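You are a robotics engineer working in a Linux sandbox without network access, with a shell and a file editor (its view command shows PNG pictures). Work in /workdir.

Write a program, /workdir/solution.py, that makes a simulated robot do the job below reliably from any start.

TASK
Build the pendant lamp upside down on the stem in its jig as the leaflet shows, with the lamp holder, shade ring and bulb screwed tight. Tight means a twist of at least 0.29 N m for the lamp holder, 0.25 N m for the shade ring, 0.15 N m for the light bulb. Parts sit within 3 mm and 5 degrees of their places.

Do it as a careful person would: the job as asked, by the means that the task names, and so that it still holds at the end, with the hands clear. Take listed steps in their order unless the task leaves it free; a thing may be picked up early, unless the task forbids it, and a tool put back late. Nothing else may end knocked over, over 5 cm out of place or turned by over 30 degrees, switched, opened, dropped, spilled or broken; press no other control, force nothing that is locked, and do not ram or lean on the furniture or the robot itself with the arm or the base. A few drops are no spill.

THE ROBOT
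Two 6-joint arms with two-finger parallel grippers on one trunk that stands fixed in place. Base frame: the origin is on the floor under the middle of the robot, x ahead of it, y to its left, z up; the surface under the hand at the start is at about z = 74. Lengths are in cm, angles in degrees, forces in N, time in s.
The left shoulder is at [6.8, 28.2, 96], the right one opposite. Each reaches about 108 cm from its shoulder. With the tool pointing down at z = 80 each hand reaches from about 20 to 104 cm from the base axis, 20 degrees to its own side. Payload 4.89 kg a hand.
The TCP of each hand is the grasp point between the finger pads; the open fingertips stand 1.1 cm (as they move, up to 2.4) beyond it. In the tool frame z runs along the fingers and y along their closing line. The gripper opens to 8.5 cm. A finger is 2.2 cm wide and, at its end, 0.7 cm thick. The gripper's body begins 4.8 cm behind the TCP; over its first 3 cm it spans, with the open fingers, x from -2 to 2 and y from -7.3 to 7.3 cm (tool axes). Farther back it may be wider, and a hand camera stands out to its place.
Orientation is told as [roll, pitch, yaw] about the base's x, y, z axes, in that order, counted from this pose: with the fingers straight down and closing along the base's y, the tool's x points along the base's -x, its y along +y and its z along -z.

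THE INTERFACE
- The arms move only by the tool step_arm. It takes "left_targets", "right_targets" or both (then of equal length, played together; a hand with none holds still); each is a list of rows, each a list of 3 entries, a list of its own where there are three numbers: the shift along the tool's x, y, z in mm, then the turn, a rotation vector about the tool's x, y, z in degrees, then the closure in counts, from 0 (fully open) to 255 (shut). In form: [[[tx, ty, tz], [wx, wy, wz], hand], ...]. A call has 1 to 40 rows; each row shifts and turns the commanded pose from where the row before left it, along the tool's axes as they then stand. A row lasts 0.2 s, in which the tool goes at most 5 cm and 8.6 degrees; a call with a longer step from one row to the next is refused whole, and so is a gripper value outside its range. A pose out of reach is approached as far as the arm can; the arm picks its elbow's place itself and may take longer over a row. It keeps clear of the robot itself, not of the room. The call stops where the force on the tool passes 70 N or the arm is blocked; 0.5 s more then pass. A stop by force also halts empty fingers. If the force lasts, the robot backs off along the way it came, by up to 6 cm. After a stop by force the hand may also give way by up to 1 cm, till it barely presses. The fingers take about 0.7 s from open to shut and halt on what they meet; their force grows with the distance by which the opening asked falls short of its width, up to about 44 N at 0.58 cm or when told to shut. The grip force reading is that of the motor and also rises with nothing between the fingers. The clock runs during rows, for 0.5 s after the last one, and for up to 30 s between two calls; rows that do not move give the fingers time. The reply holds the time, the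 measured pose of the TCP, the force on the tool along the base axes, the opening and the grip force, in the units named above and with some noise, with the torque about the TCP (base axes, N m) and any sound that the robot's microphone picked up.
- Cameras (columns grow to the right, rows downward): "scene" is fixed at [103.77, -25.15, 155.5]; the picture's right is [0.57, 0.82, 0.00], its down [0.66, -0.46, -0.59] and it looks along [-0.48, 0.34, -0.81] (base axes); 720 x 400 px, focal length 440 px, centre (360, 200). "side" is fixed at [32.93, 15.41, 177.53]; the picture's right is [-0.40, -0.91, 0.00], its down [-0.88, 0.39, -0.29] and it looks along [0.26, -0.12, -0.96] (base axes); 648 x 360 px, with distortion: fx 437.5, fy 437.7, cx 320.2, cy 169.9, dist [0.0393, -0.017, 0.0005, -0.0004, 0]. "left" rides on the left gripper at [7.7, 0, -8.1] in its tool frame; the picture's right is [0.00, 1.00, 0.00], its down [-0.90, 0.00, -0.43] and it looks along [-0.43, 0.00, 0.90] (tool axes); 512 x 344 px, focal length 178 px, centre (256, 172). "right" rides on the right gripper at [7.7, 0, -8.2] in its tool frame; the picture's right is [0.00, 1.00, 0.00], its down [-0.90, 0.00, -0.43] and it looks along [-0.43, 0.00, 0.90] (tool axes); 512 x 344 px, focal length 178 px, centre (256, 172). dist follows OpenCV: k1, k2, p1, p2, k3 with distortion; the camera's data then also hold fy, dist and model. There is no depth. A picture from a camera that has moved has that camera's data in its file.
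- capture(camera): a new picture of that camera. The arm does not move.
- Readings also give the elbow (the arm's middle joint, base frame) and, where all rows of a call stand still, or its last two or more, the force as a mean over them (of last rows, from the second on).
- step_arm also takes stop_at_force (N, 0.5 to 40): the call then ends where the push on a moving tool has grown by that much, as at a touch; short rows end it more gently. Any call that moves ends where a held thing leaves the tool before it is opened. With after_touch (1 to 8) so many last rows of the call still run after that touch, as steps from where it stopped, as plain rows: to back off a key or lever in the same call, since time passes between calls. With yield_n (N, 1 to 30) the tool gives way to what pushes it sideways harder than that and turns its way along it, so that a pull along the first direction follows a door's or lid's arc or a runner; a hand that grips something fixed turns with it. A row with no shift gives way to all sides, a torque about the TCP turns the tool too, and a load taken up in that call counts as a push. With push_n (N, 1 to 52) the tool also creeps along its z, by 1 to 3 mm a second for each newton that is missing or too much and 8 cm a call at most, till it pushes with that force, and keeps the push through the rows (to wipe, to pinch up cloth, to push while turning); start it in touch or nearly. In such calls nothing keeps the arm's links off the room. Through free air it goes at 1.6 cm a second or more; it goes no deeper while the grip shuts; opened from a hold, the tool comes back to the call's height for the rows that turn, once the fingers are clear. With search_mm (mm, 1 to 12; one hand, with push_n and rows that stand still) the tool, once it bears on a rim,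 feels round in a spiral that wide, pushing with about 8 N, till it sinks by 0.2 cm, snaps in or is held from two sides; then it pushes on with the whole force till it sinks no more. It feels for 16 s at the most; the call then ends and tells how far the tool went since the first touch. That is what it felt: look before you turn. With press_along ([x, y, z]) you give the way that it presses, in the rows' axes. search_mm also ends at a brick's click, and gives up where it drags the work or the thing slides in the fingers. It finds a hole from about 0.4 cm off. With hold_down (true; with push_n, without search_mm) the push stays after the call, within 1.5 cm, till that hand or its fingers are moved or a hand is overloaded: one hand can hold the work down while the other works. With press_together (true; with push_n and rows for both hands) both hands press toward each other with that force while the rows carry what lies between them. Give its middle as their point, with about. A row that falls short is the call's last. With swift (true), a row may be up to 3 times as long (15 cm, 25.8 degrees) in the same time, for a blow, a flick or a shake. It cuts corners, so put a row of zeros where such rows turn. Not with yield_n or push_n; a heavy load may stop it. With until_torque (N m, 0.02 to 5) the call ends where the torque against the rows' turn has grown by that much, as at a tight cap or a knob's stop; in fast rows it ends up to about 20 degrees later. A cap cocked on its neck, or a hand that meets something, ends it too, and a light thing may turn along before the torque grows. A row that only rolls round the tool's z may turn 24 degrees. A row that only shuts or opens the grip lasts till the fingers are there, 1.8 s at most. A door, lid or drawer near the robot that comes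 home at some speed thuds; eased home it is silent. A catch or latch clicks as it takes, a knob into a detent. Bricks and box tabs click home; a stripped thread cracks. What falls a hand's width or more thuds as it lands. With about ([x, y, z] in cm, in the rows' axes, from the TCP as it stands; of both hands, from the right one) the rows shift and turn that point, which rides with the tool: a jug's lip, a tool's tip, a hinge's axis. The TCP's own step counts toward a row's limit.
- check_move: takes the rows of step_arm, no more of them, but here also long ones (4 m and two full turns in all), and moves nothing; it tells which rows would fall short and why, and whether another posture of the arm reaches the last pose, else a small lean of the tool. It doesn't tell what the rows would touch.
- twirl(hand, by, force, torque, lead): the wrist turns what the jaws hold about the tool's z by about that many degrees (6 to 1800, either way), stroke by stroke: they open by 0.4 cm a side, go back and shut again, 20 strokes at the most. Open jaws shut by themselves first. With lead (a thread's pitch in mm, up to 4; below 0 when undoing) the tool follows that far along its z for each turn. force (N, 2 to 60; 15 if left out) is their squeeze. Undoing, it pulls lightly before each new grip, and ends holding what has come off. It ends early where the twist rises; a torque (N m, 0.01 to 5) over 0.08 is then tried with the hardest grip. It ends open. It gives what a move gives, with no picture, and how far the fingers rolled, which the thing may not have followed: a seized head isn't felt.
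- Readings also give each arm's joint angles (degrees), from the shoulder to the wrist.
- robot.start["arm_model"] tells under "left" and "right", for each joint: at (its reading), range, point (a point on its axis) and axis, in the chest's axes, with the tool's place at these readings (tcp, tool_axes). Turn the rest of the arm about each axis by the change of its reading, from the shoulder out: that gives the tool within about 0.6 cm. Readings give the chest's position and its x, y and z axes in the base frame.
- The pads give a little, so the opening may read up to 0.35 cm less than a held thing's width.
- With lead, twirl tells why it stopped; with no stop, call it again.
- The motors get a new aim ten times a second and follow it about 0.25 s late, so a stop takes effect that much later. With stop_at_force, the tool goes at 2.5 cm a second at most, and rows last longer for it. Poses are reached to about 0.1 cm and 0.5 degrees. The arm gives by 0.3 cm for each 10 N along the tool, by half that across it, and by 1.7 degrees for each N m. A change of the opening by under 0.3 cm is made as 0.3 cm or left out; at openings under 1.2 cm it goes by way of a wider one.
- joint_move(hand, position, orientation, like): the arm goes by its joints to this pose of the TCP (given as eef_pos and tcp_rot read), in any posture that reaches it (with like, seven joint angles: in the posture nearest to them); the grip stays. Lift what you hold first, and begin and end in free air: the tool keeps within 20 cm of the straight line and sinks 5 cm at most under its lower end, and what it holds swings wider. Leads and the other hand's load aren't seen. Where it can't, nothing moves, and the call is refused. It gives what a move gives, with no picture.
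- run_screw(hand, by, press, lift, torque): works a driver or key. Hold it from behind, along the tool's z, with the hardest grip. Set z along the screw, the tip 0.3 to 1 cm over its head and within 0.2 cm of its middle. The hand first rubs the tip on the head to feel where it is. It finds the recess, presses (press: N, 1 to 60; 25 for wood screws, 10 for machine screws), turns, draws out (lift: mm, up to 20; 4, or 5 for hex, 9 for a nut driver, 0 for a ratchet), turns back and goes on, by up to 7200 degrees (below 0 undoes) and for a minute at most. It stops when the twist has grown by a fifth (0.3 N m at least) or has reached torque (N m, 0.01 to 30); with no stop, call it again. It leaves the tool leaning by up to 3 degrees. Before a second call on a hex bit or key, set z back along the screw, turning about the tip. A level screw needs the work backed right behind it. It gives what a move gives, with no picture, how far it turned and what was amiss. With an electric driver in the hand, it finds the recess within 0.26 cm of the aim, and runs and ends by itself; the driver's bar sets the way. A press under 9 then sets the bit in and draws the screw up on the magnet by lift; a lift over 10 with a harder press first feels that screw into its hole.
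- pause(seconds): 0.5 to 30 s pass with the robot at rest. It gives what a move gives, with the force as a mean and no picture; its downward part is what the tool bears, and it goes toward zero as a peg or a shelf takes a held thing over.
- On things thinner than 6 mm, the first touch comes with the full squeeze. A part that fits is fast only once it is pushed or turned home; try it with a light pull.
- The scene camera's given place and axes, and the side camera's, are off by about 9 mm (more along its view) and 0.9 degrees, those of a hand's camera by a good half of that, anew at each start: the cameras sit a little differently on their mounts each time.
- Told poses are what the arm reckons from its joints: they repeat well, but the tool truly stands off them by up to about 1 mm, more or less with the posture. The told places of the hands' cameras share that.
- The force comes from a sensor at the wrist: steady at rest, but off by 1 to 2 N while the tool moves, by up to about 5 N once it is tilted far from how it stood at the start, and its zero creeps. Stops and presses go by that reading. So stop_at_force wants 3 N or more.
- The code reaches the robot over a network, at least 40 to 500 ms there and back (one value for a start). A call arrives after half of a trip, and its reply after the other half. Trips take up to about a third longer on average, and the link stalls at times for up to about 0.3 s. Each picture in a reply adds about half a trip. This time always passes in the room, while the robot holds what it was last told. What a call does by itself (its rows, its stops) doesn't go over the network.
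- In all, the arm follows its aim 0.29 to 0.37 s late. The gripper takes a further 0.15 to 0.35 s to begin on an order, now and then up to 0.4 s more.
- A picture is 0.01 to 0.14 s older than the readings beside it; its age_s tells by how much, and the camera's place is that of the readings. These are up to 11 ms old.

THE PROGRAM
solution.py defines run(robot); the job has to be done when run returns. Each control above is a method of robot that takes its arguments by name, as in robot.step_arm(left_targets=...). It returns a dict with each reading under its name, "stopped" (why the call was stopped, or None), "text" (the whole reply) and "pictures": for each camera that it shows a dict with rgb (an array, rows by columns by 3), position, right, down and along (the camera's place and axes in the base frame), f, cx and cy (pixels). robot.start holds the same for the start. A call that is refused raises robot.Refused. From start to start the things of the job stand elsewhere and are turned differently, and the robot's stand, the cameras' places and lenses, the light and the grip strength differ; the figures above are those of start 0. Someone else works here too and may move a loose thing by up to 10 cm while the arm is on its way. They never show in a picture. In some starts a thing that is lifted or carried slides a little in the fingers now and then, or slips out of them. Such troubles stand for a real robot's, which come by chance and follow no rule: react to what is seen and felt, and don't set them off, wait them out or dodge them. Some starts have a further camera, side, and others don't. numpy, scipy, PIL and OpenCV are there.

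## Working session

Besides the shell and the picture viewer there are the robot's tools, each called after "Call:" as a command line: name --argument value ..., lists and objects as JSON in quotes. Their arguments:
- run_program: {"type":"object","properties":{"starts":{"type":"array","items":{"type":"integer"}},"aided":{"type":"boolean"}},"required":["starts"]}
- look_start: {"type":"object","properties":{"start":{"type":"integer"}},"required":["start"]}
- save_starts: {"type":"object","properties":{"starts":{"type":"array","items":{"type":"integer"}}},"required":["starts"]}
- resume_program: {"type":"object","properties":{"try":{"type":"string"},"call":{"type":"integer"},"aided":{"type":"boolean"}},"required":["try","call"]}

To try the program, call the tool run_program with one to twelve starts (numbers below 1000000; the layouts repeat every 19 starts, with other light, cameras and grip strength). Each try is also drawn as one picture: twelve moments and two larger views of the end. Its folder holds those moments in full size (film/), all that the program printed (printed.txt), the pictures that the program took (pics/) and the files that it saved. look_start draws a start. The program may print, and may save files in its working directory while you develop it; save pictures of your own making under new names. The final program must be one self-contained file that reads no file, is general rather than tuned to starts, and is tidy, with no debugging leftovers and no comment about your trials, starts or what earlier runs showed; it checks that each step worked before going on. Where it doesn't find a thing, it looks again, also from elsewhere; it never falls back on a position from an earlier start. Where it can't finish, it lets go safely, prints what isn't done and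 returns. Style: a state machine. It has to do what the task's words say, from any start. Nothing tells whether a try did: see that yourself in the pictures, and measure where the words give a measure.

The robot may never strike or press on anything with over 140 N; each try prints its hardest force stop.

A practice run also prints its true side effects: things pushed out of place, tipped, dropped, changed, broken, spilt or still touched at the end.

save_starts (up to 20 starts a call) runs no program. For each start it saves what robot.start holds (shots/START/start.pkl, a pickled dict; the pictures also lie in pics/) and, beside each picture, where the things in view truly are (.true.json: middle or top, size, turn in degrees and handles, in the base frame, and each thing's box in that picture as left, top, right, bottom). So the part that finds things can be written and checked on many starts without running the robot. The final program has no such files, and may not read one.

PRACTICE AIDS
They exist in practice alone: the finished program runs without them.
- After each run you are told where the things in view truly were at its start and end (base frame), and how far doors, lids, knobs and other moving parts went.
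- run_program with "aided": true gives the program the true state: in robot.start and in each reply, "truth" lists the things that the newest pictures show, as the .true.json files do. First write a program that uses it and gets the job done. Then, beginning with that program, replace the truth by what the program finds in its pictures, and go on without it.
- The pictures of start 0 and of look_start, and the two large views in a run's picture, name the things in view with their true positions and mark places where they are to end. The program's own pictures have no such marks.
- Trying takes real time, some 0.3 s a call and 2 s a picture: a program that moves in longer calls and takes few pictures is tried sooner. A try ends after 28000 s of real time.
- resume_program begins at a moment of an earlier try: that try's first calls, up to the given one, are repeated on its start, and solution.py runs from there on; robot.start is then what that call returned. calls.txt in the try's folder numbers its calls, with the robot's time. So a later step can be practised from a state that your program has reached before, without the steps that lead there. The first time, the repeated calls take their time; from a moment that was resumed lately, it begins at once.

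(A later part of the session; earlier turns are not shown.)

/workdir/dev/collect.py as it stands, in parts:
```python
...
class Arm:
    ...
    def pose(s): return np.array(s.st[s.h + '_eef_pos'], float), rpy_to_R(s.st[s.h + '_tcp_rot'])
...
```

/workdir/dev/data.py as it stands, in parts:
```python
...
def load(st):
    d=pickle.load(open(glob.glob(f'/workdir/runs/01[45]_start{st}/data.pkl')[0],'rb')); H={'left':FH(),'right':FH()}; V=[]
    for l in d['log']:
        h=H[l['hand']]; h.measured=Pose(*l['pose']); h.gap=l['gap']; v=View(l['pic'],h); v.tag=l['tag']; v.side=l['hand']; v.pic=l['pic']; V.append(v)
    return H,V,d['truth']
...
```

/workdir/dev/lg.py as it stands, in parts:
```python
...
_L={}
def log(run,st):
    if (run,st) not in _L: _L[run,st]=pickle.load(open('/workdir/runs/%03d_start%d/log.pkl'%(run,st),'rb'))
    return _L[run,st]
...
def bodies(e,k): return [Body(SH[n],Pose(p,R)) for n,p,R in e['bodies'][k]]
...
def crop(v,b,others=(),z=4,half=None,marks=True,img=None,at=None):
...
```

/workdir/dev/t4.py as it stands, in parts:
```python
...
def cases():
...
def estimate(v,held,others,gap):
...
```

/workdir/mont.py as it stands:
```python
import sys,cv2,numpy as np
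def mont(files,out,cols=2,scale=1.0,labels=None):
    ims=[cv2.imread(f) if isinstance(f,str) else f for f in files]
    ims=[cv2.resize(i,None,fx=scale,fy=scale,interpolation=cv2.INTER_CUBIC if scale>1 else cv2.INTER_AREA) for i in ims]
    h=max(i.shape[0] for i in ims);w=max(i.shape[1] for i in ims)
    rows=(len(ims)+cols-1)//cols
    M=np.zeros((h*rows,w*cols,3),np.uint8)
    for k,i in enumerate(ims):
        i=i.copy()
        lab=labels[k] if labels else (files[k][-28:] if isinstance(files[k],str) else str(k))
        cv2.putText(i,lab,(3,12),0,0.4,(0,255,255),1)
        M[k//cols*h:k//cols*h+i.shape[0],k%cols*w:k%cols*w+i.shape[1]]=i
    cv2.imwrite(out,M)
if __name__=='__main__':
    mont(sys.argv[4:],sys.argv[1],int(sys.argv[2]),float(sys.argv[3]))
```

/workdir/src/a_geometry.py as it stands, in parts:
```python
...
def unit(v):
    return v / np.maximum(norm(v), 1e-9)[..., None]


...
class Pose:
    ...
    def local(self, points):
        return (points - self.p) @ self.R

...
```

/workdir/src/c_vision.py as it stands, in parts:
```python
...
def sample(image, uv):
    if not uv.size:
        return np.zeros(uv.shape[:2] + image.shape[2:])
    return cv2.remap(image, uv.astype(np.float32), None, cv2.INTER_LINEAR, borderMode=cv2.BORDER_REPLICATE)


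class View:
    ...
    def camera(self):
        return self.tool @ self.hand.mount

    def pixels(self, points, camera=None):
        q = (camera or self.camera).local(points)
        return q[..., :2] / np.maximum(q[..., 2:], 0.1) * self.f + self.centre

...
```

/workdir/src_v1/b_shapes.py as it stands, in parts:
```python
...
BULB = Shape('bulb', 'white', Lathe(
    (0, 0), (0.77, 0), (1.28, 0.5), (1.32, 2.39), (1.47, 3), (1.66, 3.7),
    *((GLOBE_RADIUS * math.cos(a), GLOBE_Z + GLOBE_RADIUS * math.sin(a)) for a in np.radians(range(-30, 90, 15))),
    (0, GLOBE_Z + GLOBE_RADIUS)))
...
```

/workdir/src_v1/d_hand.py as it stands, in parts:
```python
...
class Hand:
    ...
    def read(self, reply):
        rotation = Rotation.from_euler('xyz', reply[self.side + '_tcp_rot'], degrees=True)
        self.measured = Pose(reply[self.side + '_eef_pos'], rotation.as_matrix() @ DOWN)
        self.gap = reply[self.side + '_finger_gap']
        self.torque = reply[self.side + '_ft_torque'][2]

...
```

```bash
cd /workdir; grep -v "settle" runs/018_start38/printed.txt | cut -c1-190 | sed -n 1,175p
```

```text
== calibrate (call 0, 0s, step 0)
   #1 3s r n9  [52.04, -45.98, 108.01] [0.0, 0.0, 0.0] F[-0.1, -0.1, -0.1] T[0.02, -0.02, -0.03] g8.51/0  
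   #2 5s l n4  [62.05, 11.96, 107.98] [0.0, 0.0, 0.0] F[-0.3, 0.6, -0.1] T[-0.09, -0.04, -0.01] g8.51/0  
   #3 6s l n1  [62.03, 11.98, 107.99] [0.0, -0.1, 0.0] F[-0.1, 0.5, -0.3] T[-0.09, -0.02, -0.02] g8.51/0  
   LOOK 0
   #5 9s l n7  [61.97, 36.03, 108.0] [0.0, -0.1, 0.0] F[0.3, -0.5, -0.2] T[0.07, 0.03, 0.0] g8.51/0  
   #6 10s l n1  [61.97, 35.98, 108.0] [0.0, -0.1, 0.0] F[0.1, -0.1, 0.1] T[0.02, -0.01, -0.01] g8.51/0  
   LOOK 1
   #8 13s l n6  [51.94, 46.0, 107.99] [0.0, -0.1, 0.1] F[0.3, 0.0, -0.4] T[0.01, 0.04, 0.0] g8.51/0  
   #9 16s r n5  [62.04, -36.0, 107.98] [0.0, 0.0, 0.0] F[-0.6, -0.2, -0.4] T[0.0, -0.11, -0.03] g8.51/0  
   #10 17s r n1  [62.04, -35.99, 108.01] [0.0, 0.0, 0.0] F[-0.8, 0.0, -0.2] T[-0.03, -0.12, -0.03] g8.51/0  
   LOOK 2
   #12 20s r n7  [62.03, -11.96, 107.97] [-0.1, 0.0, 0.0] F[-0.1, -0.2, -0.4] T[0.05, -0.03, 0.01] g8.51/0  
   #13 21s r n1  [62.03, -11.95, 107.97] [0.0, 0.0, 0.0] F[0.0, -0.2, -0.6] T[0.04, -0.02, 0.01] g8.51/0  
   LOOK 3
   #15 26s r n7  [60.74, 5.12, 95.69] [0.0, 0.0, 0.0] F[-0.1, -0.5, -0.4] T[0.08, -0.04, 0.01] g8.51/0  
   #16 27s r n3  [60.79, 5.09, 87.67] [0.0, 0.0, 0.0] F[-0.4, 0.4, 0.1] T[-0.05, -0.06, -0.01] g8.51/0  
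   LOOK 4
   #18 32s r n14  [60.34, 11.66, 87.73] [0.2, -21.7, -75.0] F[1.0, -2.2, -1.4] T[0.23, 0.08, 0.0] g8.51/0  
   LOOK 5
   #20 35s r n6  [62.5, 3.93, 86.83] [0.3, 12.0, -74.7] F[-1.0, 1.7, 0.6] T[-0.25, -0.13, -0.05] g8.51/0  
   LOOK 6
   #22 39s r n13  [63.6, 5.04, 87.68] [0.0, 15.0, -0.2] F[-1.0, 1.2, 0.3] T[-0.14, -0.15, 0.01] g8.51/0  
   LOOK 7
   #24 44s r n13  [62.48, 6.18, 86.76] [-0.2, 12.1, 75.0] F[0.0, -1.2, -0.7] T[0.16, -0.03, 0.02] g8.51/0  
   LOOK 8
   #26 47s r n6  [60.39, -1.52, 87.75] [-0.1, -21.9, 75.0] F[-0.9, 1.6, 0.5] T[-0.23, -0.11, -0.11] g8.51/0  
   LOOK 9
   #28 52s r n18  [51.91, -45.98, 108.07] [-0.1, -0.2, 0.0] F[-0.4, 0.2, -0.6] T[-0.01, -0.07, 0.0] g8.51/0  
   #29 56s l n12  [60.64, 4.97, 95.63] [0.1, 0.0, 0.0] F[0.1, 1.0, -0.1] T[-0.13, 0.02, -0.01] g8.51/0  
   #30 58s l n3  [60.66, 4.97, 87.69] [0.0, -0.1, 0.0] F[-0.1, 0.4, 0.0] T[-0.05, 0.0, -0.01] g8.51/0  
   LOOK 10
   #32 62s l n14  [60.29, 11.61, 87.72] [0.0, -22.2, -75.0] F[0.2, -0.7, -0.6] T[0.07, 0.03, -0.02] g8.51/0  
   LOOK 11
   #34 65s l n6  [62.25, 3.85, 86.77] [0.2, 12.1, -75.2] F[0.1, 1.1, 0.0] T[-0.15, 0.02, 0.0] g8.51/0  
   #35 67s l n2  [62.51, 3.86, 86.72] [-0.4, 11.9, -74.7] F[0.1, 0.7, 0.3] T[-0.1, -0.01, 0.0] g8.51/0  
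   LOOK 12
   #37 71s l n13  [63.65, 5.03, 87.64] [-0.1, 14.9, 0.2] F[0.1, 0.6, -0.4] T[-0.07, 0.03, 0.01] g8.51/0  
   LOOK 13
   #39 75s l n13  [62.5, 6.1, 86.73] [-0.1, 12.3, 75.2] F[0.2, -0.2, -0.2] T[0.02, 0.03, -0.02] g8.51/0  
   LOOK 14
   #41 78s l n6  [60.42, -1.6, 87.73] [-0.1, -21.9, 75.0] F[0.2, 1.1, 0.3] T[-0.15, 0.02, -0.01] g8.51/0  
   LOOK 15
   jig left [62.06  5.02 74.  ] mount [-0.29 -0.04  0.02]
   jig right [61.99  4.99 73.98] mount [-0.39  0.08  0.14]
   found jig mid [62.03  5.01 77.76] axis [-0.  0.  1.] tilt 0.0 m1.00
   found bulb stand mid [ 62.47 -25.04  74.86] axis [0. 0. 1.] tilt 0.0 m0.80
   found rails mid [ 51.42 -18.54  74.39] axis [0. 0. 1.] tilt 0.0 m0.70
   found shade mid [68.33 25.37 75.78] axis [-0.  0.  1.] tilt 0.0 m0.70
   found lamp holder mid [48.69 22.56 76.99] axis [ 0. -0.  1.] tilt 0.0 m0.75
   found cup mid [48.08  8.7  74.99] axis [-0.  0.  1.] tilt 0.0 m0.72
   found shade ring mid [ 73.02 -20.06  74.74] axis [-0.  0.  1.] tilt 0.0 m0.73
   found washer mid [ 62.19 -17.11  74.18] axis [ 0. -0.  1.] tilt 0.0 m0.86
   found washer mid [44.93 -5.42 74.18] axis [0. 0. 1.] tilt 0.0 m0.83
   found spacer mid [71.59 -2.85 74.89] axis [ 0. -0.  1.] tilt 0.0 m0.67
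   found bulb mid [52.3  -7.31 75.93] axis [0.98 0.02 0.18] tilt 79.7 m0.70
   cpu 11.0
== choose (call 42, 78s, step 0)
   #43 92s l n18  [51.97, 46.01, 107.9] [-0.2, 0.0, 0.3] F[-0.2, -0.1, -0.2] T[0.03, -0.05, 0.0] g8.51/0  
   errand right spacer mid [71.59 -2.85 74.89] axis [ 0. -0.  1.] tilt 0.0 m0.67 State.MOUNT yaw/lean (0.0, array([0., 0., 0.])) play 2.2 cost 0.00
   cpu 0.1
== pick (call 44, 92s, step 0)
   #45 97s r n17  [71.58, -2.87, 85.75] [-0.1, -0.2, 0.0] F[-0.2, -0.1, -0.2] T[0.04, -0.05, -0.01] g8.51/0  
   #46 99s r n1  [71.57, -2.86, 85.74] [-0.1, -0.2, 0.0] F[-0.4, -0.3, -0.2] T[0.06, -0.08, -0.01] g7.04/0  
   LOOK 16
   #49 102s r n1  [71.57, -2.87, 85.74] [-0.1, -0.2, 0.0] F[0.0, -0.2, -0.4] T[0.05, -0.02, -0.01] g4.61/0  
   #50 104s r n5  [71.65, -2.93, 79.79] [-0.1, -0.2, 0.1] F[-0.3, 0.3, 0.1] T[-0.05, -0.05, 0.01] g4.61/0  
   LOOK 17
   #53 107s r n1  [71.65, -2.93, 79.81] [-0.1, -0.2, 0.0] F[-0.2, 0.5, 0.0] T[-0.07, -0.04, 0.02] g4.61/0  
   #54 108s r n3  [71.64, -2.95, 78.78] [-0.1, -0.2, 0.1] F[-0.1, 0.2, 0.1] T[-0.03, -0.01, 0.01] g4.61/0  
   #55 111s r n7 {'stop_at_force': 6} [71.62, -2.89, 76.77] [-0.1, -0.2, 0.0] F[-0.4, 0.1, 0.5] T[-0.01, -0.08, 0.02] g4.61/0  
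   #56 113s r n1  [71.62, -2.89, 76.78] [-0.1, -0.2, 0.0] F[-0.4, 0.1, 0.6] T[-0.03, -0.07, 0.01] g2.39/27  
   #57 115s r n5  [71.58, -2.91, 79.21] [-0.1, -0.2, 0.0] F[0.0, 0.2, -1.0] T[-0.01, -0.02, -0.02] g2.39/26  
   LOOK 18
   LOAD [0.07 0.   1.89] [-0. -0. -1.]  ERR [ 0.02 -0.01  0.02] truetilt 0
   cpu 0.6
== mount (call 58, 115s, step 0)
   #60 120s r n9  [62.16, 5.06, 86.38] [-0.1, -0.2, 0.1] F[-0.2, 0.2, -0.3] T[-0.03, -0.04, 0.0] g2.39/27  
   LOOK 19
   LOAD [ 0.07 -0.    1.89] [-0.   -0.01 -1.  ]  ERR [-0.    0.06 -0.01] truetilt 0
   #63 122s r n2  [62.17, 5.04, 86.37] [-0.1, -0.2, 0.0] F[-0.2, 0.2, -0.4] T[-0.03, -0.05, 0.0] g2.39/27  
   #64 124s r n4  [62.16, 5.04, 84.72] [-0.1, -0.2, 0.0] F[-0.3, 0.2, -0.2] T[0.02, -0.06, 0.0] g2.39/27  
   #65 128s r n25 {'stop_at_force': 4} [62.17, 5.0, 83.31] [-0.1, -0.2, 0.0] F[-0.2, 0.4, 0.7] T[-0.04, -0.01, 0.01] g2.39/26 STOP 
   #66 133s r n3 {'push_n': 5, 'search_mm': 3} [62.01, 4.99, 81.37] [-0.1, -0.2, 0.1] F[-0.2, -0.2, 0.7] T[0.04, -0.03, 0.01] g2.39/26 STOP the right tool went since the first touch: [-0.13,
   #67 135s r n1  [62.01, 4.99, 81.37] [-0.1, -0.2, 0.1] F[0.0, -0.3, 0.2] T[0.07, -0.02, 0.0] g3.60/0  
   #68 137s r n7  [61.97, 4.99, 90.36] [-0.1, -0.3, 0.1] F[-0.4, 0.2, -0.3] T[-0.01, -0.09, 0.0] g3.60/0  
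   cpu 0.4
== inspect (call 68, 137s, step 0)
   #69 139s r n1  [61.97, 4.99, 90.34] [-0.1, -0.2, 0.1] F[-0.4, 0.3, -0.5] T[-0.03, -0.09, 0.0] g8.48/0  
   LOOK 20
The spacer is in its place.
   cpu 0.1
== choose (call 70, 139s, step 1)
   #71 144s r n18  [51.84, -45.94, 108.0] [-0.1, -0.2, 0.1] F[0.1, 0.5, -0.2] T[-0.06, 0.01, -0.01] g8.48/0  
   #72 146s r n2  [52.12, -46.05, 107.97] [0.3, 0.1, 0.1] F[-0.3, 0.2, -0.4] T[-0.03, -0.06, 0.0] g8.48/0  
   errand left cup mid [48.08  8.7  74.99] axis [-0.  0.  1.] tilt 0.0 m0.72 State.MOUNT yaw/lean (0.0, array([0., 0., 0.])) play 2.2 cost 0.00
   cpu 0.1
== pick (call 73, 146s, step 1)
   #74 150s l n14  [48.23, 8.69, 85.36] [-0.1, 0.0, 0.3] F[0.0, 0.5, 0.6] T[-0.05, 0.0, -0.01] g8.51/0  
   #75 152s l n2  [48.15, 8.65, 85.48] [-0.1, 0.0, 0.3] F[0.3, 0.5, 0.1] T[-0.06, 0.04, -0.01] g8.51/0  
   #76 153s l n1  [48.15, 8.65, 85.48] [-0.1, 0.0, -0.2] F[0.0, 0.7, 0.4] T[-0.09, 0.01, -0.01] g8.05/0  
   LOOK 21
   #79 156s l n1  [48.15, 8.65, 85.48] [-0.1, 0.0, -0.2] F[-0.2, 0.7, 0.1] T[-0.08, -0.02, -0.01] g8.05/0  
   #80 158s l n4  [48.13, 8.71, 79.48] [-0.1, 0.0, -0.2] F[0.0, 0.5, 0.6] T[-0.06, 0.0, 0.0] g8.05/0  
   LOOK 22
   #83 160s l n1  [48.13, 8.71, 79.49] [-0.1, 0.0, -0.2] F[0.0, 0.0, 0.8] T[0.01, 0.0, 0.01] g8.05/0  
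   #84 162s l n2  [48.11, 8.72, 78.47] [-0.1, -0.1, -0.2] F[0.0, 0.5, 0.9] T[-0.06, 0.0, 0.01] g8.05/0  
   #85 164s l n7 {'stop_at_force': 6} [48.09, 8.71, 76.43] [-0.1, 0.0, -0.2] F[-0.2, 0.2, 0.3] T[-0.01, -0.04, 0.0] g8.05/0  
   #86 167s l n1  [48.09, 8.7, 76.46] [-0.1, 0.0, -0.2] F[-0.2, -0.2, 0.7] T[0.03, -0.04, 0.0] g5.76/27  
   #87 169s l n5  [48.11, 8.7, 78.93] [-0.1, 0.0, -0.2] F[0.1, 0.8, -1.1] T[-0.11, 0.02, -0.02] g5.76/27  
   LOOK 23
   LOAD [ 0.   -0.    1.47] [ 0. -0. -1.]  ERR [ 0.11 -0.01  0.06] truetilt 0
   cpu 0.6
== mount (call 88, 169s, step 1)
   #90 173s l n9  [62.11, 5.03, 85.98] [-0.1, -0.1, -0.2] F[-0.3, 0.4, 0.0] T[-0.06, -0.04, -0.01] g5.76/27  
   LOOK 24
   LOAD [ 0.   -0.01  1.47] [ 0.   -0.01 -1.  ]  ERR [0.11 0.02 0.01] truetilt 0
   #93 176s l n2  [62.09, 5.03, 85.98] [-0.1, 0.0, -0.2] F[-0.1, 0.3, 0.1] T[-0.03, -0.03, -0.01] g5.76/27  
   #94 178s l n4  [62.05, 5.04, 84.42] [-0.1, 0.0, -0.2] F[0.0, 0.9, -0.2] T[-0.12, -0.01, 0.02] g5.76/26  
   #95 182s l n14 {'stop_at_force': 4} [62.1, 4.99, 82.88] [-0.1, -0.1, -0.2] F[-0.6, 0.4, 0.8] T[-0.02, -0.06, 0.0] g5.76/27 STOP 
   #96 183s l n1  [62.1, 4.99, 82.88] [-0.1, 0.0, -0.2] F[-0.2, 0.2, 0.4] T[-0.01, -0.03, 0.0] g6.97/0  
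   #97 186s l n7  [62.07, 5.03, 91.87] [-0.1, -0.1, -0.2] F[-0.1, 0.5, -0.7] T[-0.06, -0.01, -0.01] g6.97/0  
   cpu 0.4
== inspect (call 97, 186s, step 1)
   #98 188s l n1  [62.08, 5.03, 91.86] [-0.1, 0.0, -0.2] F[-0.1, 0.1, -0.3] T[0.0, -0.02, -0.02] g8.51/0  
   LOOK 25
The cup is in its place.
   cpu 0.1
== choose (call 99, 188s, step 2)
   errand left lamp holder mid [48.69 22.56 76.99] axis [ 0. -0.  1.] tilt 0.0 m0.75 State.MOUNT yaw/lean (0.0, array([0., 0., 0.])) play 2.2 cost 0.00
   cpu 0.1
== pick (call 100, 188s, step 2)
   #101 192s l n9  [48.65, 22.54, 89.03] [-0.1, -0.1, -0.2] F[0.2, -0.3, 0.2] T[0.05, 0.01, 0.01] g8.51/0  
   #102 194s l n1  [48.66, 22.52, 89.03] [-0.1, 0.0, -0.2] F[0.5, -0.2, 0.0] T[0.05, 0.06, 0.0] g7.04/0  
   LOOK 26
   #105 196s l n1  [48.66, 22.52, 89.03] [-0.1, 0.0, -0.2] F[0.5, -0.6, -0.2] T[0.1, 0.05, 0.0] g6.05/0  
   #106 198s l n5  [48.74, 22.51, 83.02] [-0.1, 0.0, -0.2] F[0.0, -0.1, 0.4] T[0.02, -0.01, 0.0] g6.05/0  
   LOOK 27
   #109 201s l n1  [48.74, 22.51, 83.03] [-0.1, 0.0, -0.2] F[-0.3, 0.2, 0.9] T[-0.01, -0.05, 0.0] g6.05/0  
   #110 202s l n3  [48.74, 22.52, 82.02] [-0.1, 0.0, -0.2] F[0.3, 0.0, 0.5] T[-0.01, 0.04, 0.02] g6.05/0  
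   #111 205s l n7 {'stop_at_force': 6} [48.77, 22.5, 80.0] [-0.1, 0.0, -0.2] F[-0.2, 0.2, 0.1] T[-0.02, -0.03, 0.01] g6.05/0  
   #112 207s l n1  [48.77, 22.5, 80.02] [-0.1, -0.1, -0.2] F[-0.4, 0.0, 0.6] T[0.0, -0.02, 0.01] g3.80/27  
   #113 209s l n5  [48.71, 22.52, 82.49] [-0.1, -0.1, -0.2] F[0.3, -0.1, -0.8] T[0.03, 0.03, -0.02] g3.80/27  
   LOOK 28
   LOAD [0.01 0.   3.04] [-0. -0. -1.]  ERR [ 0.1   0.02 -0.05] truetilt 0
   cpu 0.5
== mount (call 114, 209s, step 2)
   #116 216s l n19  [62.08, 5.03, 89.44] [0.1, 0.0, 119.8] F[0.2, 0.1, 0.1] T[0.0, 0.02, -0.02] g3.80/27  
   LOOK 29
   LOAD [ 0.   -0.01  3.04] [ 0. -0. -1.]  ERR [0.08 0.03 0.  ] truetilt 0
   #119 218s l n2  [62.08, 5.03, 89.45] [0.1, 0.0, 119.8] F[0.1, 0.4, -0.4] T[-0.05, 0.0, -0.01] g3.80/27  
   #120 220s l n3  [62.06, 5.04, 87.85] [0.1, 0.0, 119.7] F[0.4, 0.0, -0.5] T[0.02, 0.05, 0.0] g3.80/27  
   #121 222s l n8 {'stop_at_force': 4} [62.06, 5.06, 87.31] [0.1, 0.0, 119.8] F[-0.6, 0.3, 0.8] T[0.02, -0.04, 0.0] g3.80/27 STOP 
   cpu 0.4
== screw (call 121, 222s, step 2)
   #122 230s l n30 {'push_n': 4, 'until_torque': 0.1} [62.04, 5.01, 87.21] [0.2, 0.0, -120.3] F[-0.2, 0.8, 3.1] T[-0.04, 0.01, 0.05] g3.80/27  
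   #123 231s l n1  [62.03, 5.03, 87.12] [0.2, 0.0, -120.3] F[-0.4, 0.3, 0.7] T[-0.03, -0.06, -0.01] g4.81/0  
   #124 233s l n2  [62.13, 5.06, 87.22] [0.2, 0.0, -120.3] F[-0.3, 0.1, -0.1] T[-0.02, -0.06, 0.0] g4.81/0  
   #125 236s l n13  [62.1, 5.03, 87.22] [0.0, 0.1, 120.4] F[0.1, 0.2, 0.2] T[-0.02, 0.0, -0.01] g4.81/0  
   #126 239s l n1  [62.09, 5.01, 87.22] [0.0, 0.1, 120.2] F[0.0, 0.2, -0.1] T[-0.01, -0.01, 0.0] g3.83/27  
   #127 249s l n30 {'push_n': 4, 'until_torque': 0.1} [62.07, 5.06, 87.13] [0.1, 0.1, -119.8] F[-0.4, 0.7, 2.8] T[-0.02, 0.03, 0.03] g3.80/27  
   #128 251s l n1  [62.06, 5.03, 87.02] [0.1, 0.1, -119.9] F[0.4, -0.1, 0.3] T[0.03, 0.05, -0.01] g4.81/0  
   #129 252s l n2  [62.06, 5.05, 87.13] [-0.1, -0.4, -119.8] F[-0.2, 0.1, -0.1] T[-0.01, -0.03, 0.0] g4.81/0  
   #130 256s l n12  [62.11, 5.0, 87.12] [0.2, 0.2, 120.1] F[0.1, 0.0, 0.1] T[0.01, 0.0, 0.01] g4.81/0  
   #131 258s l n1  [62.09, 4.98, 87.13] [0.2, 0.2, 120.1] F[-0.3, 0.3, 0.2] T[-0.05, -0.02, 0.04] g3.80/26  
   #132 266s l n30 {'push_n': 4, 'until_torque': 0.1} [62.09, 5.08, 87.03] [-0.1, 0.1, -119.9] F[-2.9, 3.0, 3.1] T[0.08, -0.25, 0.04] g3.80/26  
   #133 268s l n1  [62.09, 5.08, 87.03] [-0.1, 0.1, -119.9] F[0.0, 0.1, 0.0] T[0.0, -0.02, -0.01] g4.81/0  
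   #134 269s l n2  [62.09, 4.94, 86.9] [-0.3, -0.4, -119.9] F[-0.2, -0.2, 0.0] T[0.03, -0.03, 0.0] g4.81/0  
   #135 271s l n2  [62.09, 5.08, 87.1] [-0.1, 0.1, -119.9] F[0.5, 0.1, -0.1] T[0.0, 0.07, -0.01] g4.81/0  
   #136 274s l n12  [62.08, 5.05, 87.08] [-0.2, -0.1, 120.1] F[0.2, 0.2, 0.0] T[-0.02, 0.02, 0.0] g4.81/0  
   #137 276s l n1  [62.05, 5.03, 87.09] [-0.2, -0.1, 120.0] F[0.2, 0.2, -0.4] T[-0.01, 0.03, -0.01] g3.83/27  
   #138 287s l n30 {'push_n': 4, 'until_torque': 0.1} [62.04, 5.03, 87.01] [0.0, 0.0, -120.4] F[-0.1, 0.3, 3.4] T[0.01, 0.0, 0.04] g3.83/26  
   #139 288s l n1  [62.06, 5.03, 86.91] [0.0, 0.0, -119.9] F[0.1, 0.2, 0.1] T[-0.02, 0.0, 0.0] g4.84/0  
   #140 290s l n2  [62.06, 5.03, 86.91] [0.0, 0.0, -119.9] F[0.4, 0.1, 0.5] T[-0.01, 0.05, 0.01] g4.84/0  
   #141 293s l n12  [62.04, 5.02, 87.01] [-0.2, 0.1, 119.9] F[-0.2, 0.2, -0.2] T[-0.02, -0.03, 0.0] g4.84/0  
```

```bash
cd /workdir/dev; free -m; python3 - <<'E'
import re
s=open('lg.py').read()
s=s.replace("    if (run,st) not in _L: _L[run,st]=","    if (run,st) not in _L: _L.clear(); _L[run,st]=")
open('lg.py','w').write(s)
E
export OMP_NUM_THREADS=1 OPENBLAS_NUM_THREADS=1
(nohup timeout 900 python3 t4.py 0.4 > t4a.log 2>&1 &) ; (nohup timeout 900 python3 t4.py 1.0 > t4b.log 2>&1 &) ; sleep 100; ls -la t4_*; cat t4a.log | head; free -m
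python3 - <<'E'
import pickle
s=pickle.load(open('/workdir/shots/1/start.pkl','rb'))
for k in ('left','right'):
    m=s['arm_model'][k]
    for a,b in m.items(): print(k,a,b)
E
```

```text
               total        used        free      shared  buff/cache   available
Mem:            3984         291        3781          13          71        3692
Swap:              0           0           0
-rw-r--r-- 1 agent agent 175942 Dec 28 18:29 t4_0.4.pkl
-rw-r--r-- 1 agent agent 175942 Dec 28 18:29 t4_1.0.pkl
skip 38 58 bulb
skip 40 49 bulb
skip 42 37 cup
skip 43 53 bulb
skip 43 54 bulb
skip 43 77 bulb
skip 45 59 bulb
skip 47 71 bulb
skip 49 78 washer
skip 49 79 washer
               total        used        free      shared  buff/cache   available
Mem:            3984         335        3188          13         681        3649
Swap:              0           0           0
left at [9.27, 15.62, 0.0, 80.07, 95.71, 89.95, 9.32]
left range [[-170.0, 170.0], [-95.0, 112.0], [0.0, 0.0], [2.0, 164.0], [-66.0, 273.0], [-170.0, 170.0], [-175.0, 175.0]]
left point [[6.0, 42.0, 0.0], [3.78, 28.38, 0.0], [3.78, 28.38, 0.0], [17.18, 39.46, 40.93], [55.68, 33.18, 37.04], [53.63, 20.65, 37.04], [63.5, 19.02, 27.05]]
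left axis [[0.0, 0.0, -1.0], [0.1611, 0.9869, 0.0], [0.0, 0.0, 0.0], [0.1611, 0.9869, 0.0], [-0.1611, -0.9869, 0.0], [0.9869, -0.1611, 0.0004], [-0.0002, 0.001, 1.0]]
left slides [False, False, False, False, False, False, False]
left tcp [63.51, 19.01, 12.84]
left tool_axes [[-1.0, -0.0009, -0.0002], [-0.0009, 1.0, -0.001], [0.0002, -0.001, -1.0]]
right at [-2.74, -1.2, 0.0, 96.95, 95.75, 90.0, -2.71]
right range [[-170.0, 170.0], [-95.0, 112.0], [0.0, 0.0], [2.0, 164.0], [-66.0, 273.0], [-170.0, 170.0], [-175.0, 175.0]]
right point [[6.0, -42.0, 0.0], [6.66, -28.22, 0.0], [6.66, -28.22, 0.0], [5.15, -41.26, 42.49], [44.1, -43.12, 38.56], [44.71, -30.44, 38.56], [54.7, -30.91, 28.56]]
right axis [[0.0, 0.0, 1.0], [0.0478, 0.9989, 0.0], [0.0, 0.0, 0.0], [0.0478, 0.9989, 0.0], [-0.0478, -0.9989, 0.0], [-0.9989, 0.0478, 0.0], [0.0, 0.0001, -1.0]]
right slides [False, False, False, False, False, False, False]
right tcp [54.7, -30.91, 14.35]
right tool_axes [[-1.0, 0.0006, 0.0], [0.0006, 1.0, 0.0001], [0.0, 0.0001, -1.0]]
```

```bash
cd /workdir/dev; cat > t5.py <<'E'
import pickle,numpy as np,sys
np.set_printoptions(suppress=True,precision=2,linewidth=200)
for f in sys.argv[1:]:
    D=pickle.load(open(f,'rb')); print(f)
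    for name in ('spacer','cup','lamp holder','washer','shade','shade ring','bulb'):
        for slide in (0,1):
            A=np.array([d[4] for d in D if d[2]==name and d[3]==slide])  # n,5,6
            sc=A[:,:,1]-0.04*A[:,:,2]
            sc[:,0]+=0.04
            k=sc.argmax(1); P=A[np.arange(len(A)),k]
            print('%-12s slide%d n%3d still-e %.2f/%.2f chosen still %.2f  e %.2f/%.2f  lat %s  ax %s ang %s'%(name,slide,len(A),np.median(A[:,0,1]),A[:,0,1].min() if not slide else A[:,0,1].max(),(k==0).mean(),np.median(P[:,1]),P[:,1].min(),np.percentile(P[:,3],[50,90,100]),np.percentile(abs(P[:,4]),[50,90,100]),np.percentile(P[:,5],[50,90,100])))
E
python3 t5.py t4_0.4.pkl t4_1.0.pkl
```

```text
t4_0.4.pkl
spacer       slide0 n 24 still-e 0.67/0.37 chosen still 0.50  e 0.71/0.65  lat [0.03 0.08 0.22]  ax [0.04 0.07 0.1 ] ang [0.33 0.84 1.24]
spacer       slide1 n 24 still-e 0.30/0.66 chosen still 0.12  e 0.71/0.65  lat [0.08 0.23 0.44]  ax [0.09 0.17 0.47] ang [0.78 1.68 7.35]
cup          slide0 n 24 still-e 0.84/0.75 chosen still 0.88  e 0.84/0.79  lat [0.02 0.05 0.16]  ax [0.02 0.05 0.06] ang [0.25 0.56 0.78]
cup          slide1 n 24 still-e 0.55/0.80 chosen still 0.08  e 0.85/0.79  lat [0.05 0.16 0.22]  ax [0.04 0.09 0.29] ang [0.48 0.75 1.22]
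lamp holder  slide0 n 25 still-e 0.74/0.64 chosen still 0.72  e 0.76/0.68  lat [0.05 0.12 0.24]  ax [0.03 0.06 0.08] ang [0.25 0.51 0.95]
lamp holder  slide1 n 25 still-e 0.52/0.75 chosen still 0.12  e 0.76/0.71  lat [0.12 0.24 0.34]  ax [0.06 0.11 0.35] ang [0.56 5.28 7.55]
washer       slide0 n 36 still-e 0.90/0.70 chosen still 0.89  e 0.90/0.78  lat [0.02 0.07 0.11]  ax [0.03 0.06 0.14] ang [0.19 0.41 0.78]
washer       slide1 n 36 still-e 0.67/0.93 chosen still 0.22  e 0.90/0.82  lat [0.07 0.11 0.31]  ax [0.07 0.16 0.3 ] ang [0.46 2.36 7.49]
shade        slide0 n 19 still-e 0.85/0.72 chosen still 0.53  e 0.90/0.85  lat [0.05 0.1  0.13]  ax [0.04 0.09 0.12] ang [0.42 1.26 1.31]
shade        slide1 n 19 still-e 0.56/0.77 chosen still 0.00  e 0.90/0.78  lat [0.05 0.1  0.16]  ax [0.06 0.1  0.12] ang [1.04 1.3  1.35]
shade ring   slide0 n 20 still-e 0.84/0.76 chosen still 0.90  e 0.85/0.82  lat [0.03 0.06 0.21]  ax [0.03 0.05 0.05] ang [0.28 0.48 1.93]
shade ring   slide1 n 20 still-e 0.64/0.83 chosen still 0.15  e 0.85/0.81  lat [0.12 0.18 0.22]  ax [0.08 0.16 0.21] ang [1.23 2.37 4.44]
bulb         slide0 n 33 still-e 0.71/0.44 chosen still 0.73  e 0.74/0.59  lat [0.05 0.62 2.07]  ax [0.03 0.1  0.32] ang [ 0.43  6.29 20.74]
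bulb         slide1 n 33 still-e 0.34/0.70 chosen still 0.00  e 0.75/0.65  lat [0.14 1.06 2.16]  ax [0.05 0.11 0.39] ang [ 2.25 11.15 21.98]
t4_1.0.pkl
spacer       slide0 n 24 still-e 0.67/0.37 chosen still 0.54  e 0.71/0.65  lat [0.03 0.08 0.21]  ax [0.03 0.07 0.14] ang [0.34 0.81 1.06]
spacer       slide1 n 24 still-e 0.30/0.66 chosen still 0.12  e 0.71/0.65  lat [0.07 0.22 0.44]  ax [0.09 0.19 0.47] ang [0.94 1.96 7.35]
cup          slide0 n 24 still-e 0.84/0.75 chosen still 0.88  e 0.84/0.79  lat [0.02 0.05 0.15]  ax [0.03 0.05 0.06] ang [0.25 0.51 0.75]
cup          slide1 n 24 still-e 0.55/0.80 chosen still 0.12  e 0.85/0.79  lat [0.05 0.15 0.22]  ax [0.04 0.1  0.29] ang [0.48 1.08 1.77]
lamp holder  slide0 n 25 still-e 0.74/0.64 chosen still 0.72  e 0.76/0.68  lat [0.05 0.13 0.25]  ax [0.03 0.07 0.09] ang [0.25 0.61 1.28]
lamp holder  slide1 n 25 still-e 0.52/0.75 chosen still 0.12  e 0.76/0.71  lat [0.12 0.25 0.34]  ax [0.06 0.11 0.35] ang [0.5  5.48 7.55]
washer       slide0 n 36 still-e 0.90/0.70 chosen still 0.89  e 0.90/0.78  lat [0.02 0.07 0.11]  ax [0.03 0.05 0.15] ang [0.19 0.41 0.78]
washer       slide1 n 36 still-e 0.67/0.93 chosen still 0.22  e 0.90/0.82  lat [0.06 0.11 0.31]  ax [0.07 0.18 0.3 ] ang [0.47 2.41 7.49]
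shade        slide0 n 19 still-e 0.85/0.72 chosen still 0.53  e 0.90/0.85  lat [0.04 0.1  0.13]  ax [0.03 0.09 0.13] ang [0.42 1.26 1.31]
shade        slide1 n 19 still-e 0.56/0.77 chosen still 0.00  e 0.90/0.76  lat [0.05 0.13 0.29]  ax [0.06 0.1  0.13] ang [1.04 1.38 2.27]
shade ring   slide0 n 20 still-e 0.84/0.76 chosen still 0.90  e 0.85/0.82  lat [0.03 0.07 0.21]  ax [0.03 0.05 0.05] ang [0.28 0.64 2.01]
shade ring   slide1 n 20 still-e 0.64/0.83 chosen still 0.15  e 0.85/0.81  lat [0.14 0.2  0.22]  ax [0.07 0.17 0.21] ang [1.57 2.94 4.44]
bulb         slide0 n 33 still-e 0.71/0.44 chosen still 0.64  e 0.74/0.67  lat [0.06 0.79 2.2 ]  ax [0.03 0.11 0.35] ang [ 0.5   9.03 21.96]
bulb         slide1 n 33 still-e 0.34/0.70 chosen still 0.00  e 0.76/0.64  lat [0.13 1.06 2.34]  ax [0.06 0.12 0.42] ang [ 2.1  11.29 23.63]
```

```bash
cd /workdir/dev; export OMP_NUM_THREADS=1; cat > t6.py <<'E'
from t4 import *
PLAIN[0]=0.4
D=pickle.load(open('t4_0.4.pkl','rb')); bad=set()
for d in D:
    if d[2]=='bulb':
        A=np.array(d[4]); sc=A[:,1]-0.04*A[:,2]; sc[0]+=0.04; k=sc.argmax()
        if A[k,3]>0.35: print(d[:4],'still',A[0],'chosen',A[k]); bad.add(d[:2])
ims=[]
for st,i,e,v,b in cases():
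    if (st,i) in bad and len(ims)<16:
        F=estimate(v,b,bodies(e,'built'),e['gap']); f=max(F,key=lambda f:f.e-0.04*f.size)
        a=crop(v,b,marks=True,half=55,at=b.middle); c=crop(v,f,marks=True,half=55,at=b.middle)
        cv2.putText(a,'%d %d %s'%(st,i,e['state']),(5,20),0,0.7,(0,0,255),2); ims+=[a,c]
rows=[np.hstack(ims[i:i+4]+[ims[0]*0]*(4-len(ims[i:i+4]))) for i in range(0,len(ims),4)]
cv2.imwrite('../v/a.png',np.vstack(rows))
E
timeout 300 python3 t6.py | grep -v skip
```

```text
(38, 57, 'bulb', 1) still [ 0.22  0.34  0.    0.09 -0.05  3.5 ] chosen [ 0.7   0.76  1.5   0.8  -0.02  9.28]
(43, 76, 'bulb', 1) still [0.13 0.59 0.   0.94 0.37 6.84] chosen [ 0.68  0.75  1.35  0.96 -0.06 10.59]
(44, 61, 'bulb', 0) still [ 0.35  0.6   0.    0.02 -0.01  0.36] chosen [ 0.59  0.75  1.23  0.93  0.07 11.33]
(44, 61, 'bulb', 1) still [0.55 0.62 0.   0.18 0.43 2.59] chosen [ 0.65  0.76  1.65  0.93  0.12 10.87]
(45, 57, 'bulb', 1) still [0.09 0.29 0.   0.59 0.5  7.43] chosen [ 0.62  0.74  1.11  0.97  0.02 10.41]
(45, 58, 'bulb', 1) still [ 0.12  0.35  0.    0.93 -0.11  6.16] chosen [ 0.72  0.73  1.11  1.08 -0.   11.47]
(46, 44, 'bulb', 0) still [ 0.47  0.44  0.    0.08 -0.04  0.44] chosen [ 0.76  0.69  2.13  2.07  0.32 20.74]
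(46, 44, 'bulb', 1) still [0.23 0.31 0.   0.37 0.17 2.63] chosen [ 0.78  0.68  1.97  2.16  0.39 21.98]
(46, 45, 'bulb', 1) still [ 0.38  0.41  0.    0.38 -0.3   3.62] chosen [ 0.76  0.68  1.53  1.21  0.11 11.43]
(47, 70, 'bulb', 0) still [ 0.6   0.71  0.    0.04 -0.01  0.56] chosen [ 0.7   0.78  0.72  0.71 -0.08  7.25]
(47, 70, 'bulb', 1) still [0.23 0.28 0.   0.58 0.33 5.87] chosen [ 0.7   0.78  1.48  0.72 -0.08  7.32]
(49, 88, 'bulb', 1) still [0.17 0.43 0.   0.48 0.2  5.51] chosen [ 0.65  0.76  1.64  0.63 -0.03  7.56]
(49, 89, 'bulb', 0) still [0.72 0.53 0.   0.03 0.04 0.48] chosen [ 0.73  0.69  1.11  1.13  0.11 11.54]
(49, 89, 'bulb', 1) still [0.31 0.34 0.   0.91 0.45 4.96] chosen [ 0.73  0.69  2.11  1.12  0.09 11.22]
```

View /workdir/v/a.png

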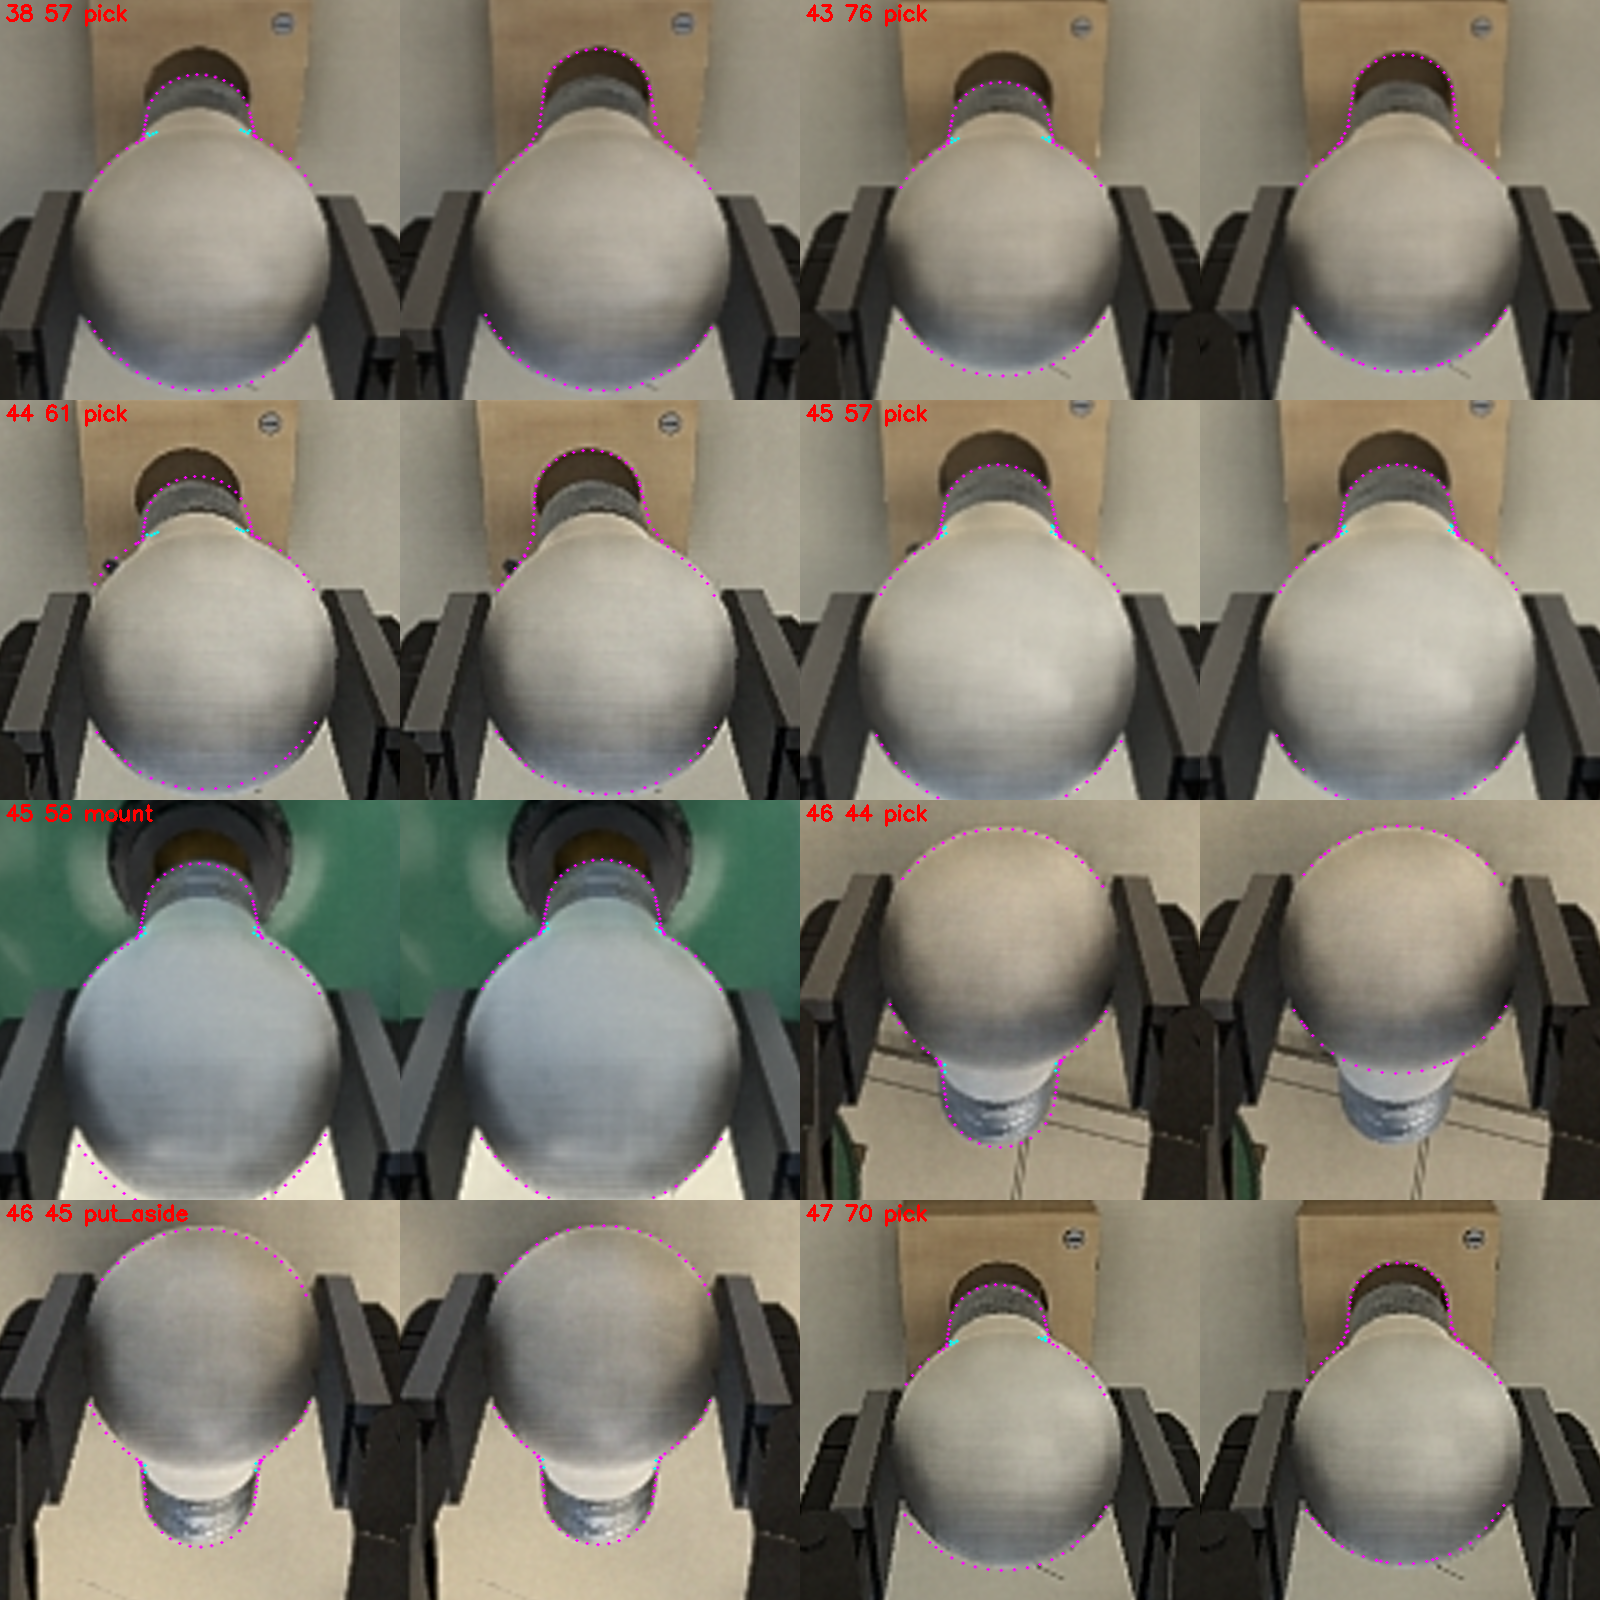

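```bash
cd /workdir/dev; export OMP_NUM_THREADS=1; cat > t7.py <<'E'
from t4 import *
zs=np.arange(1.9,3.01,0.05)
for st,i,e,v,b in cases():
    if b.shape is not BULB: continue
    out=[]
    eye=b.pose.local(v.camera.p); a=math.atan2(eye[1],eye[0])+np.radians(np.arange(-60,61,6))
    for z in zs:
        P=b.pose(np.c_[1.34*np.cos(a),1.34*np.sin(a),np.full(len(a),z)]); uv=v.pixels(P); t=unit(np.gradient(uv,axis=0)); u,w=t[:,1],-t[:,0]
        E=sample(v.slopes,uv[None])[0]; out.append((E[:,0]*(u*u-w*w)+E[:,1]*2*u*w).mean())
    out=np.array(out); print(st,i,e['state'],'%.2f %.2f'%(zs[out.argmax()],out.max()),(out[::2]*10).round().astype(int))
E
timeout 300 python3 t7.py | grep -v skip
```

```text
38 38 pick 2.45 0.98 [ 4  5  5  6  9 10 10  9  4  1  0  0]
38 39 stand 2.50 0.75 [4 4 3 2 4 7 7 7 3 0 0 0]
38 57 pick 2.50 0.97 [ 7  8  9  9 10 10 10 10  9  9  7  5]
40 48 pick 2.45 0.98 [-1  1  4  7  9 10 10  8  3  1  0  0]
41 38 pick 2.40 0.96 [ 0  0  1  4  8 10  9  6  1  0  0  0]
41 39 stand 2.40 0.71 [ 4  4  3  3  5  7  7  5  1  0 -1  0]
41 62 pick 2.50 0.97 [ 7  8  9  9 10 10 10 10  9  8  7  5]
41 63 mount 2.65 0.98 [ 4  5  7  8  9 10 10 10 10 10  9  9]
43 57 pick 2.55 0.97 [-2  1  2  4  7  9 10 10  7  2  0  0]
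43 58 stand 2.45 0.66 [6 6 6 4 5 7 6 5 2 0 0 0]
43 76 pick 2.40 0.97 [ 9  9  9 10 10 10 10  9  9  8  6  4]
44 38 pick 2.55 0.95 [-2 -1  0  1  4  8  9  9  7  2  0  0]
44 39 stand 2.50 0.57 [3 4 4 2 1 4 6 5 2 0 0 0]
44 61 pick 2.65 0.96 [ 6  7  8  9  9  9 10 10 10 10  9  8]
44 62 mount 2.55 0.95 [6 6 7 8 9 9 9 9 9 9 8 7]
44 63 mount 2.50 0.94 [5 6 8 9 9 9 9 9 9 9 8 6]
45 38 pick 2.40 0.97 [ 0  2  2  6  9 10  9  4  0  0  0  0]
45 39 stand 2.30 0.71 [ 6  6  5  6  7  6  2 -1 -1 -1  0  0]
45 57 pick 2.45 0.97 [ 6  8  9  9 10 10 10 10  9  8  5  3]
45 58 mount 2.20 0.97 [ 9  9 10 10 10 10  9  8  7  5  4  4]
45 60 mount 2.20 0.97 [ 9  9 10 10 10  9  9  7  5  4  3  2]
46 44 pick 2.50 0.93 [3 5 6 8 8 9 9 9 8 6 3 2]
46 45 put_aside 2.55 0.94 [3 5 6 7 8 9 9 9 9 7 5 3]
46 48 pick 2.45 0.96 [-1  0  1  4  8  9 10  8  2  0  0  0]
46 49 stand 2.40 0.71 [5 5 4 4 7 7 6 3 0 0 0 0]
47 44 pick 2.40 0.96 [ 0  1  2  5  8 10  9  6  0 -1 -1 -1]
47 45 stand 2.35 0.79 [6 6 5 7 8 8 7 3 1 1 0 0]
47 70 pick 2.35 0.97 [ 9  9 10 10 10 10 10  9  8  7  5  4]
49 65 pick 2.45 0.96 [ 2  4  4  5  8  9 10  8  3  0 -1 -1]
49 66 stand 2.50 0.63 [1 2 2 3 5 6 6 5 2 0 0 0]
49 88 pick 2.50 0.96 [ 6  8  9  9  9 10 10 10  9  9  8  6]
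49 89 mount 2.60 0.81 [3 5 7 7 8 8 8 8 8 8 7 5]
49 90 mount 2.40 0.98 [ 6  8  9 10 10 10 10 10  9  8  7  5]
```

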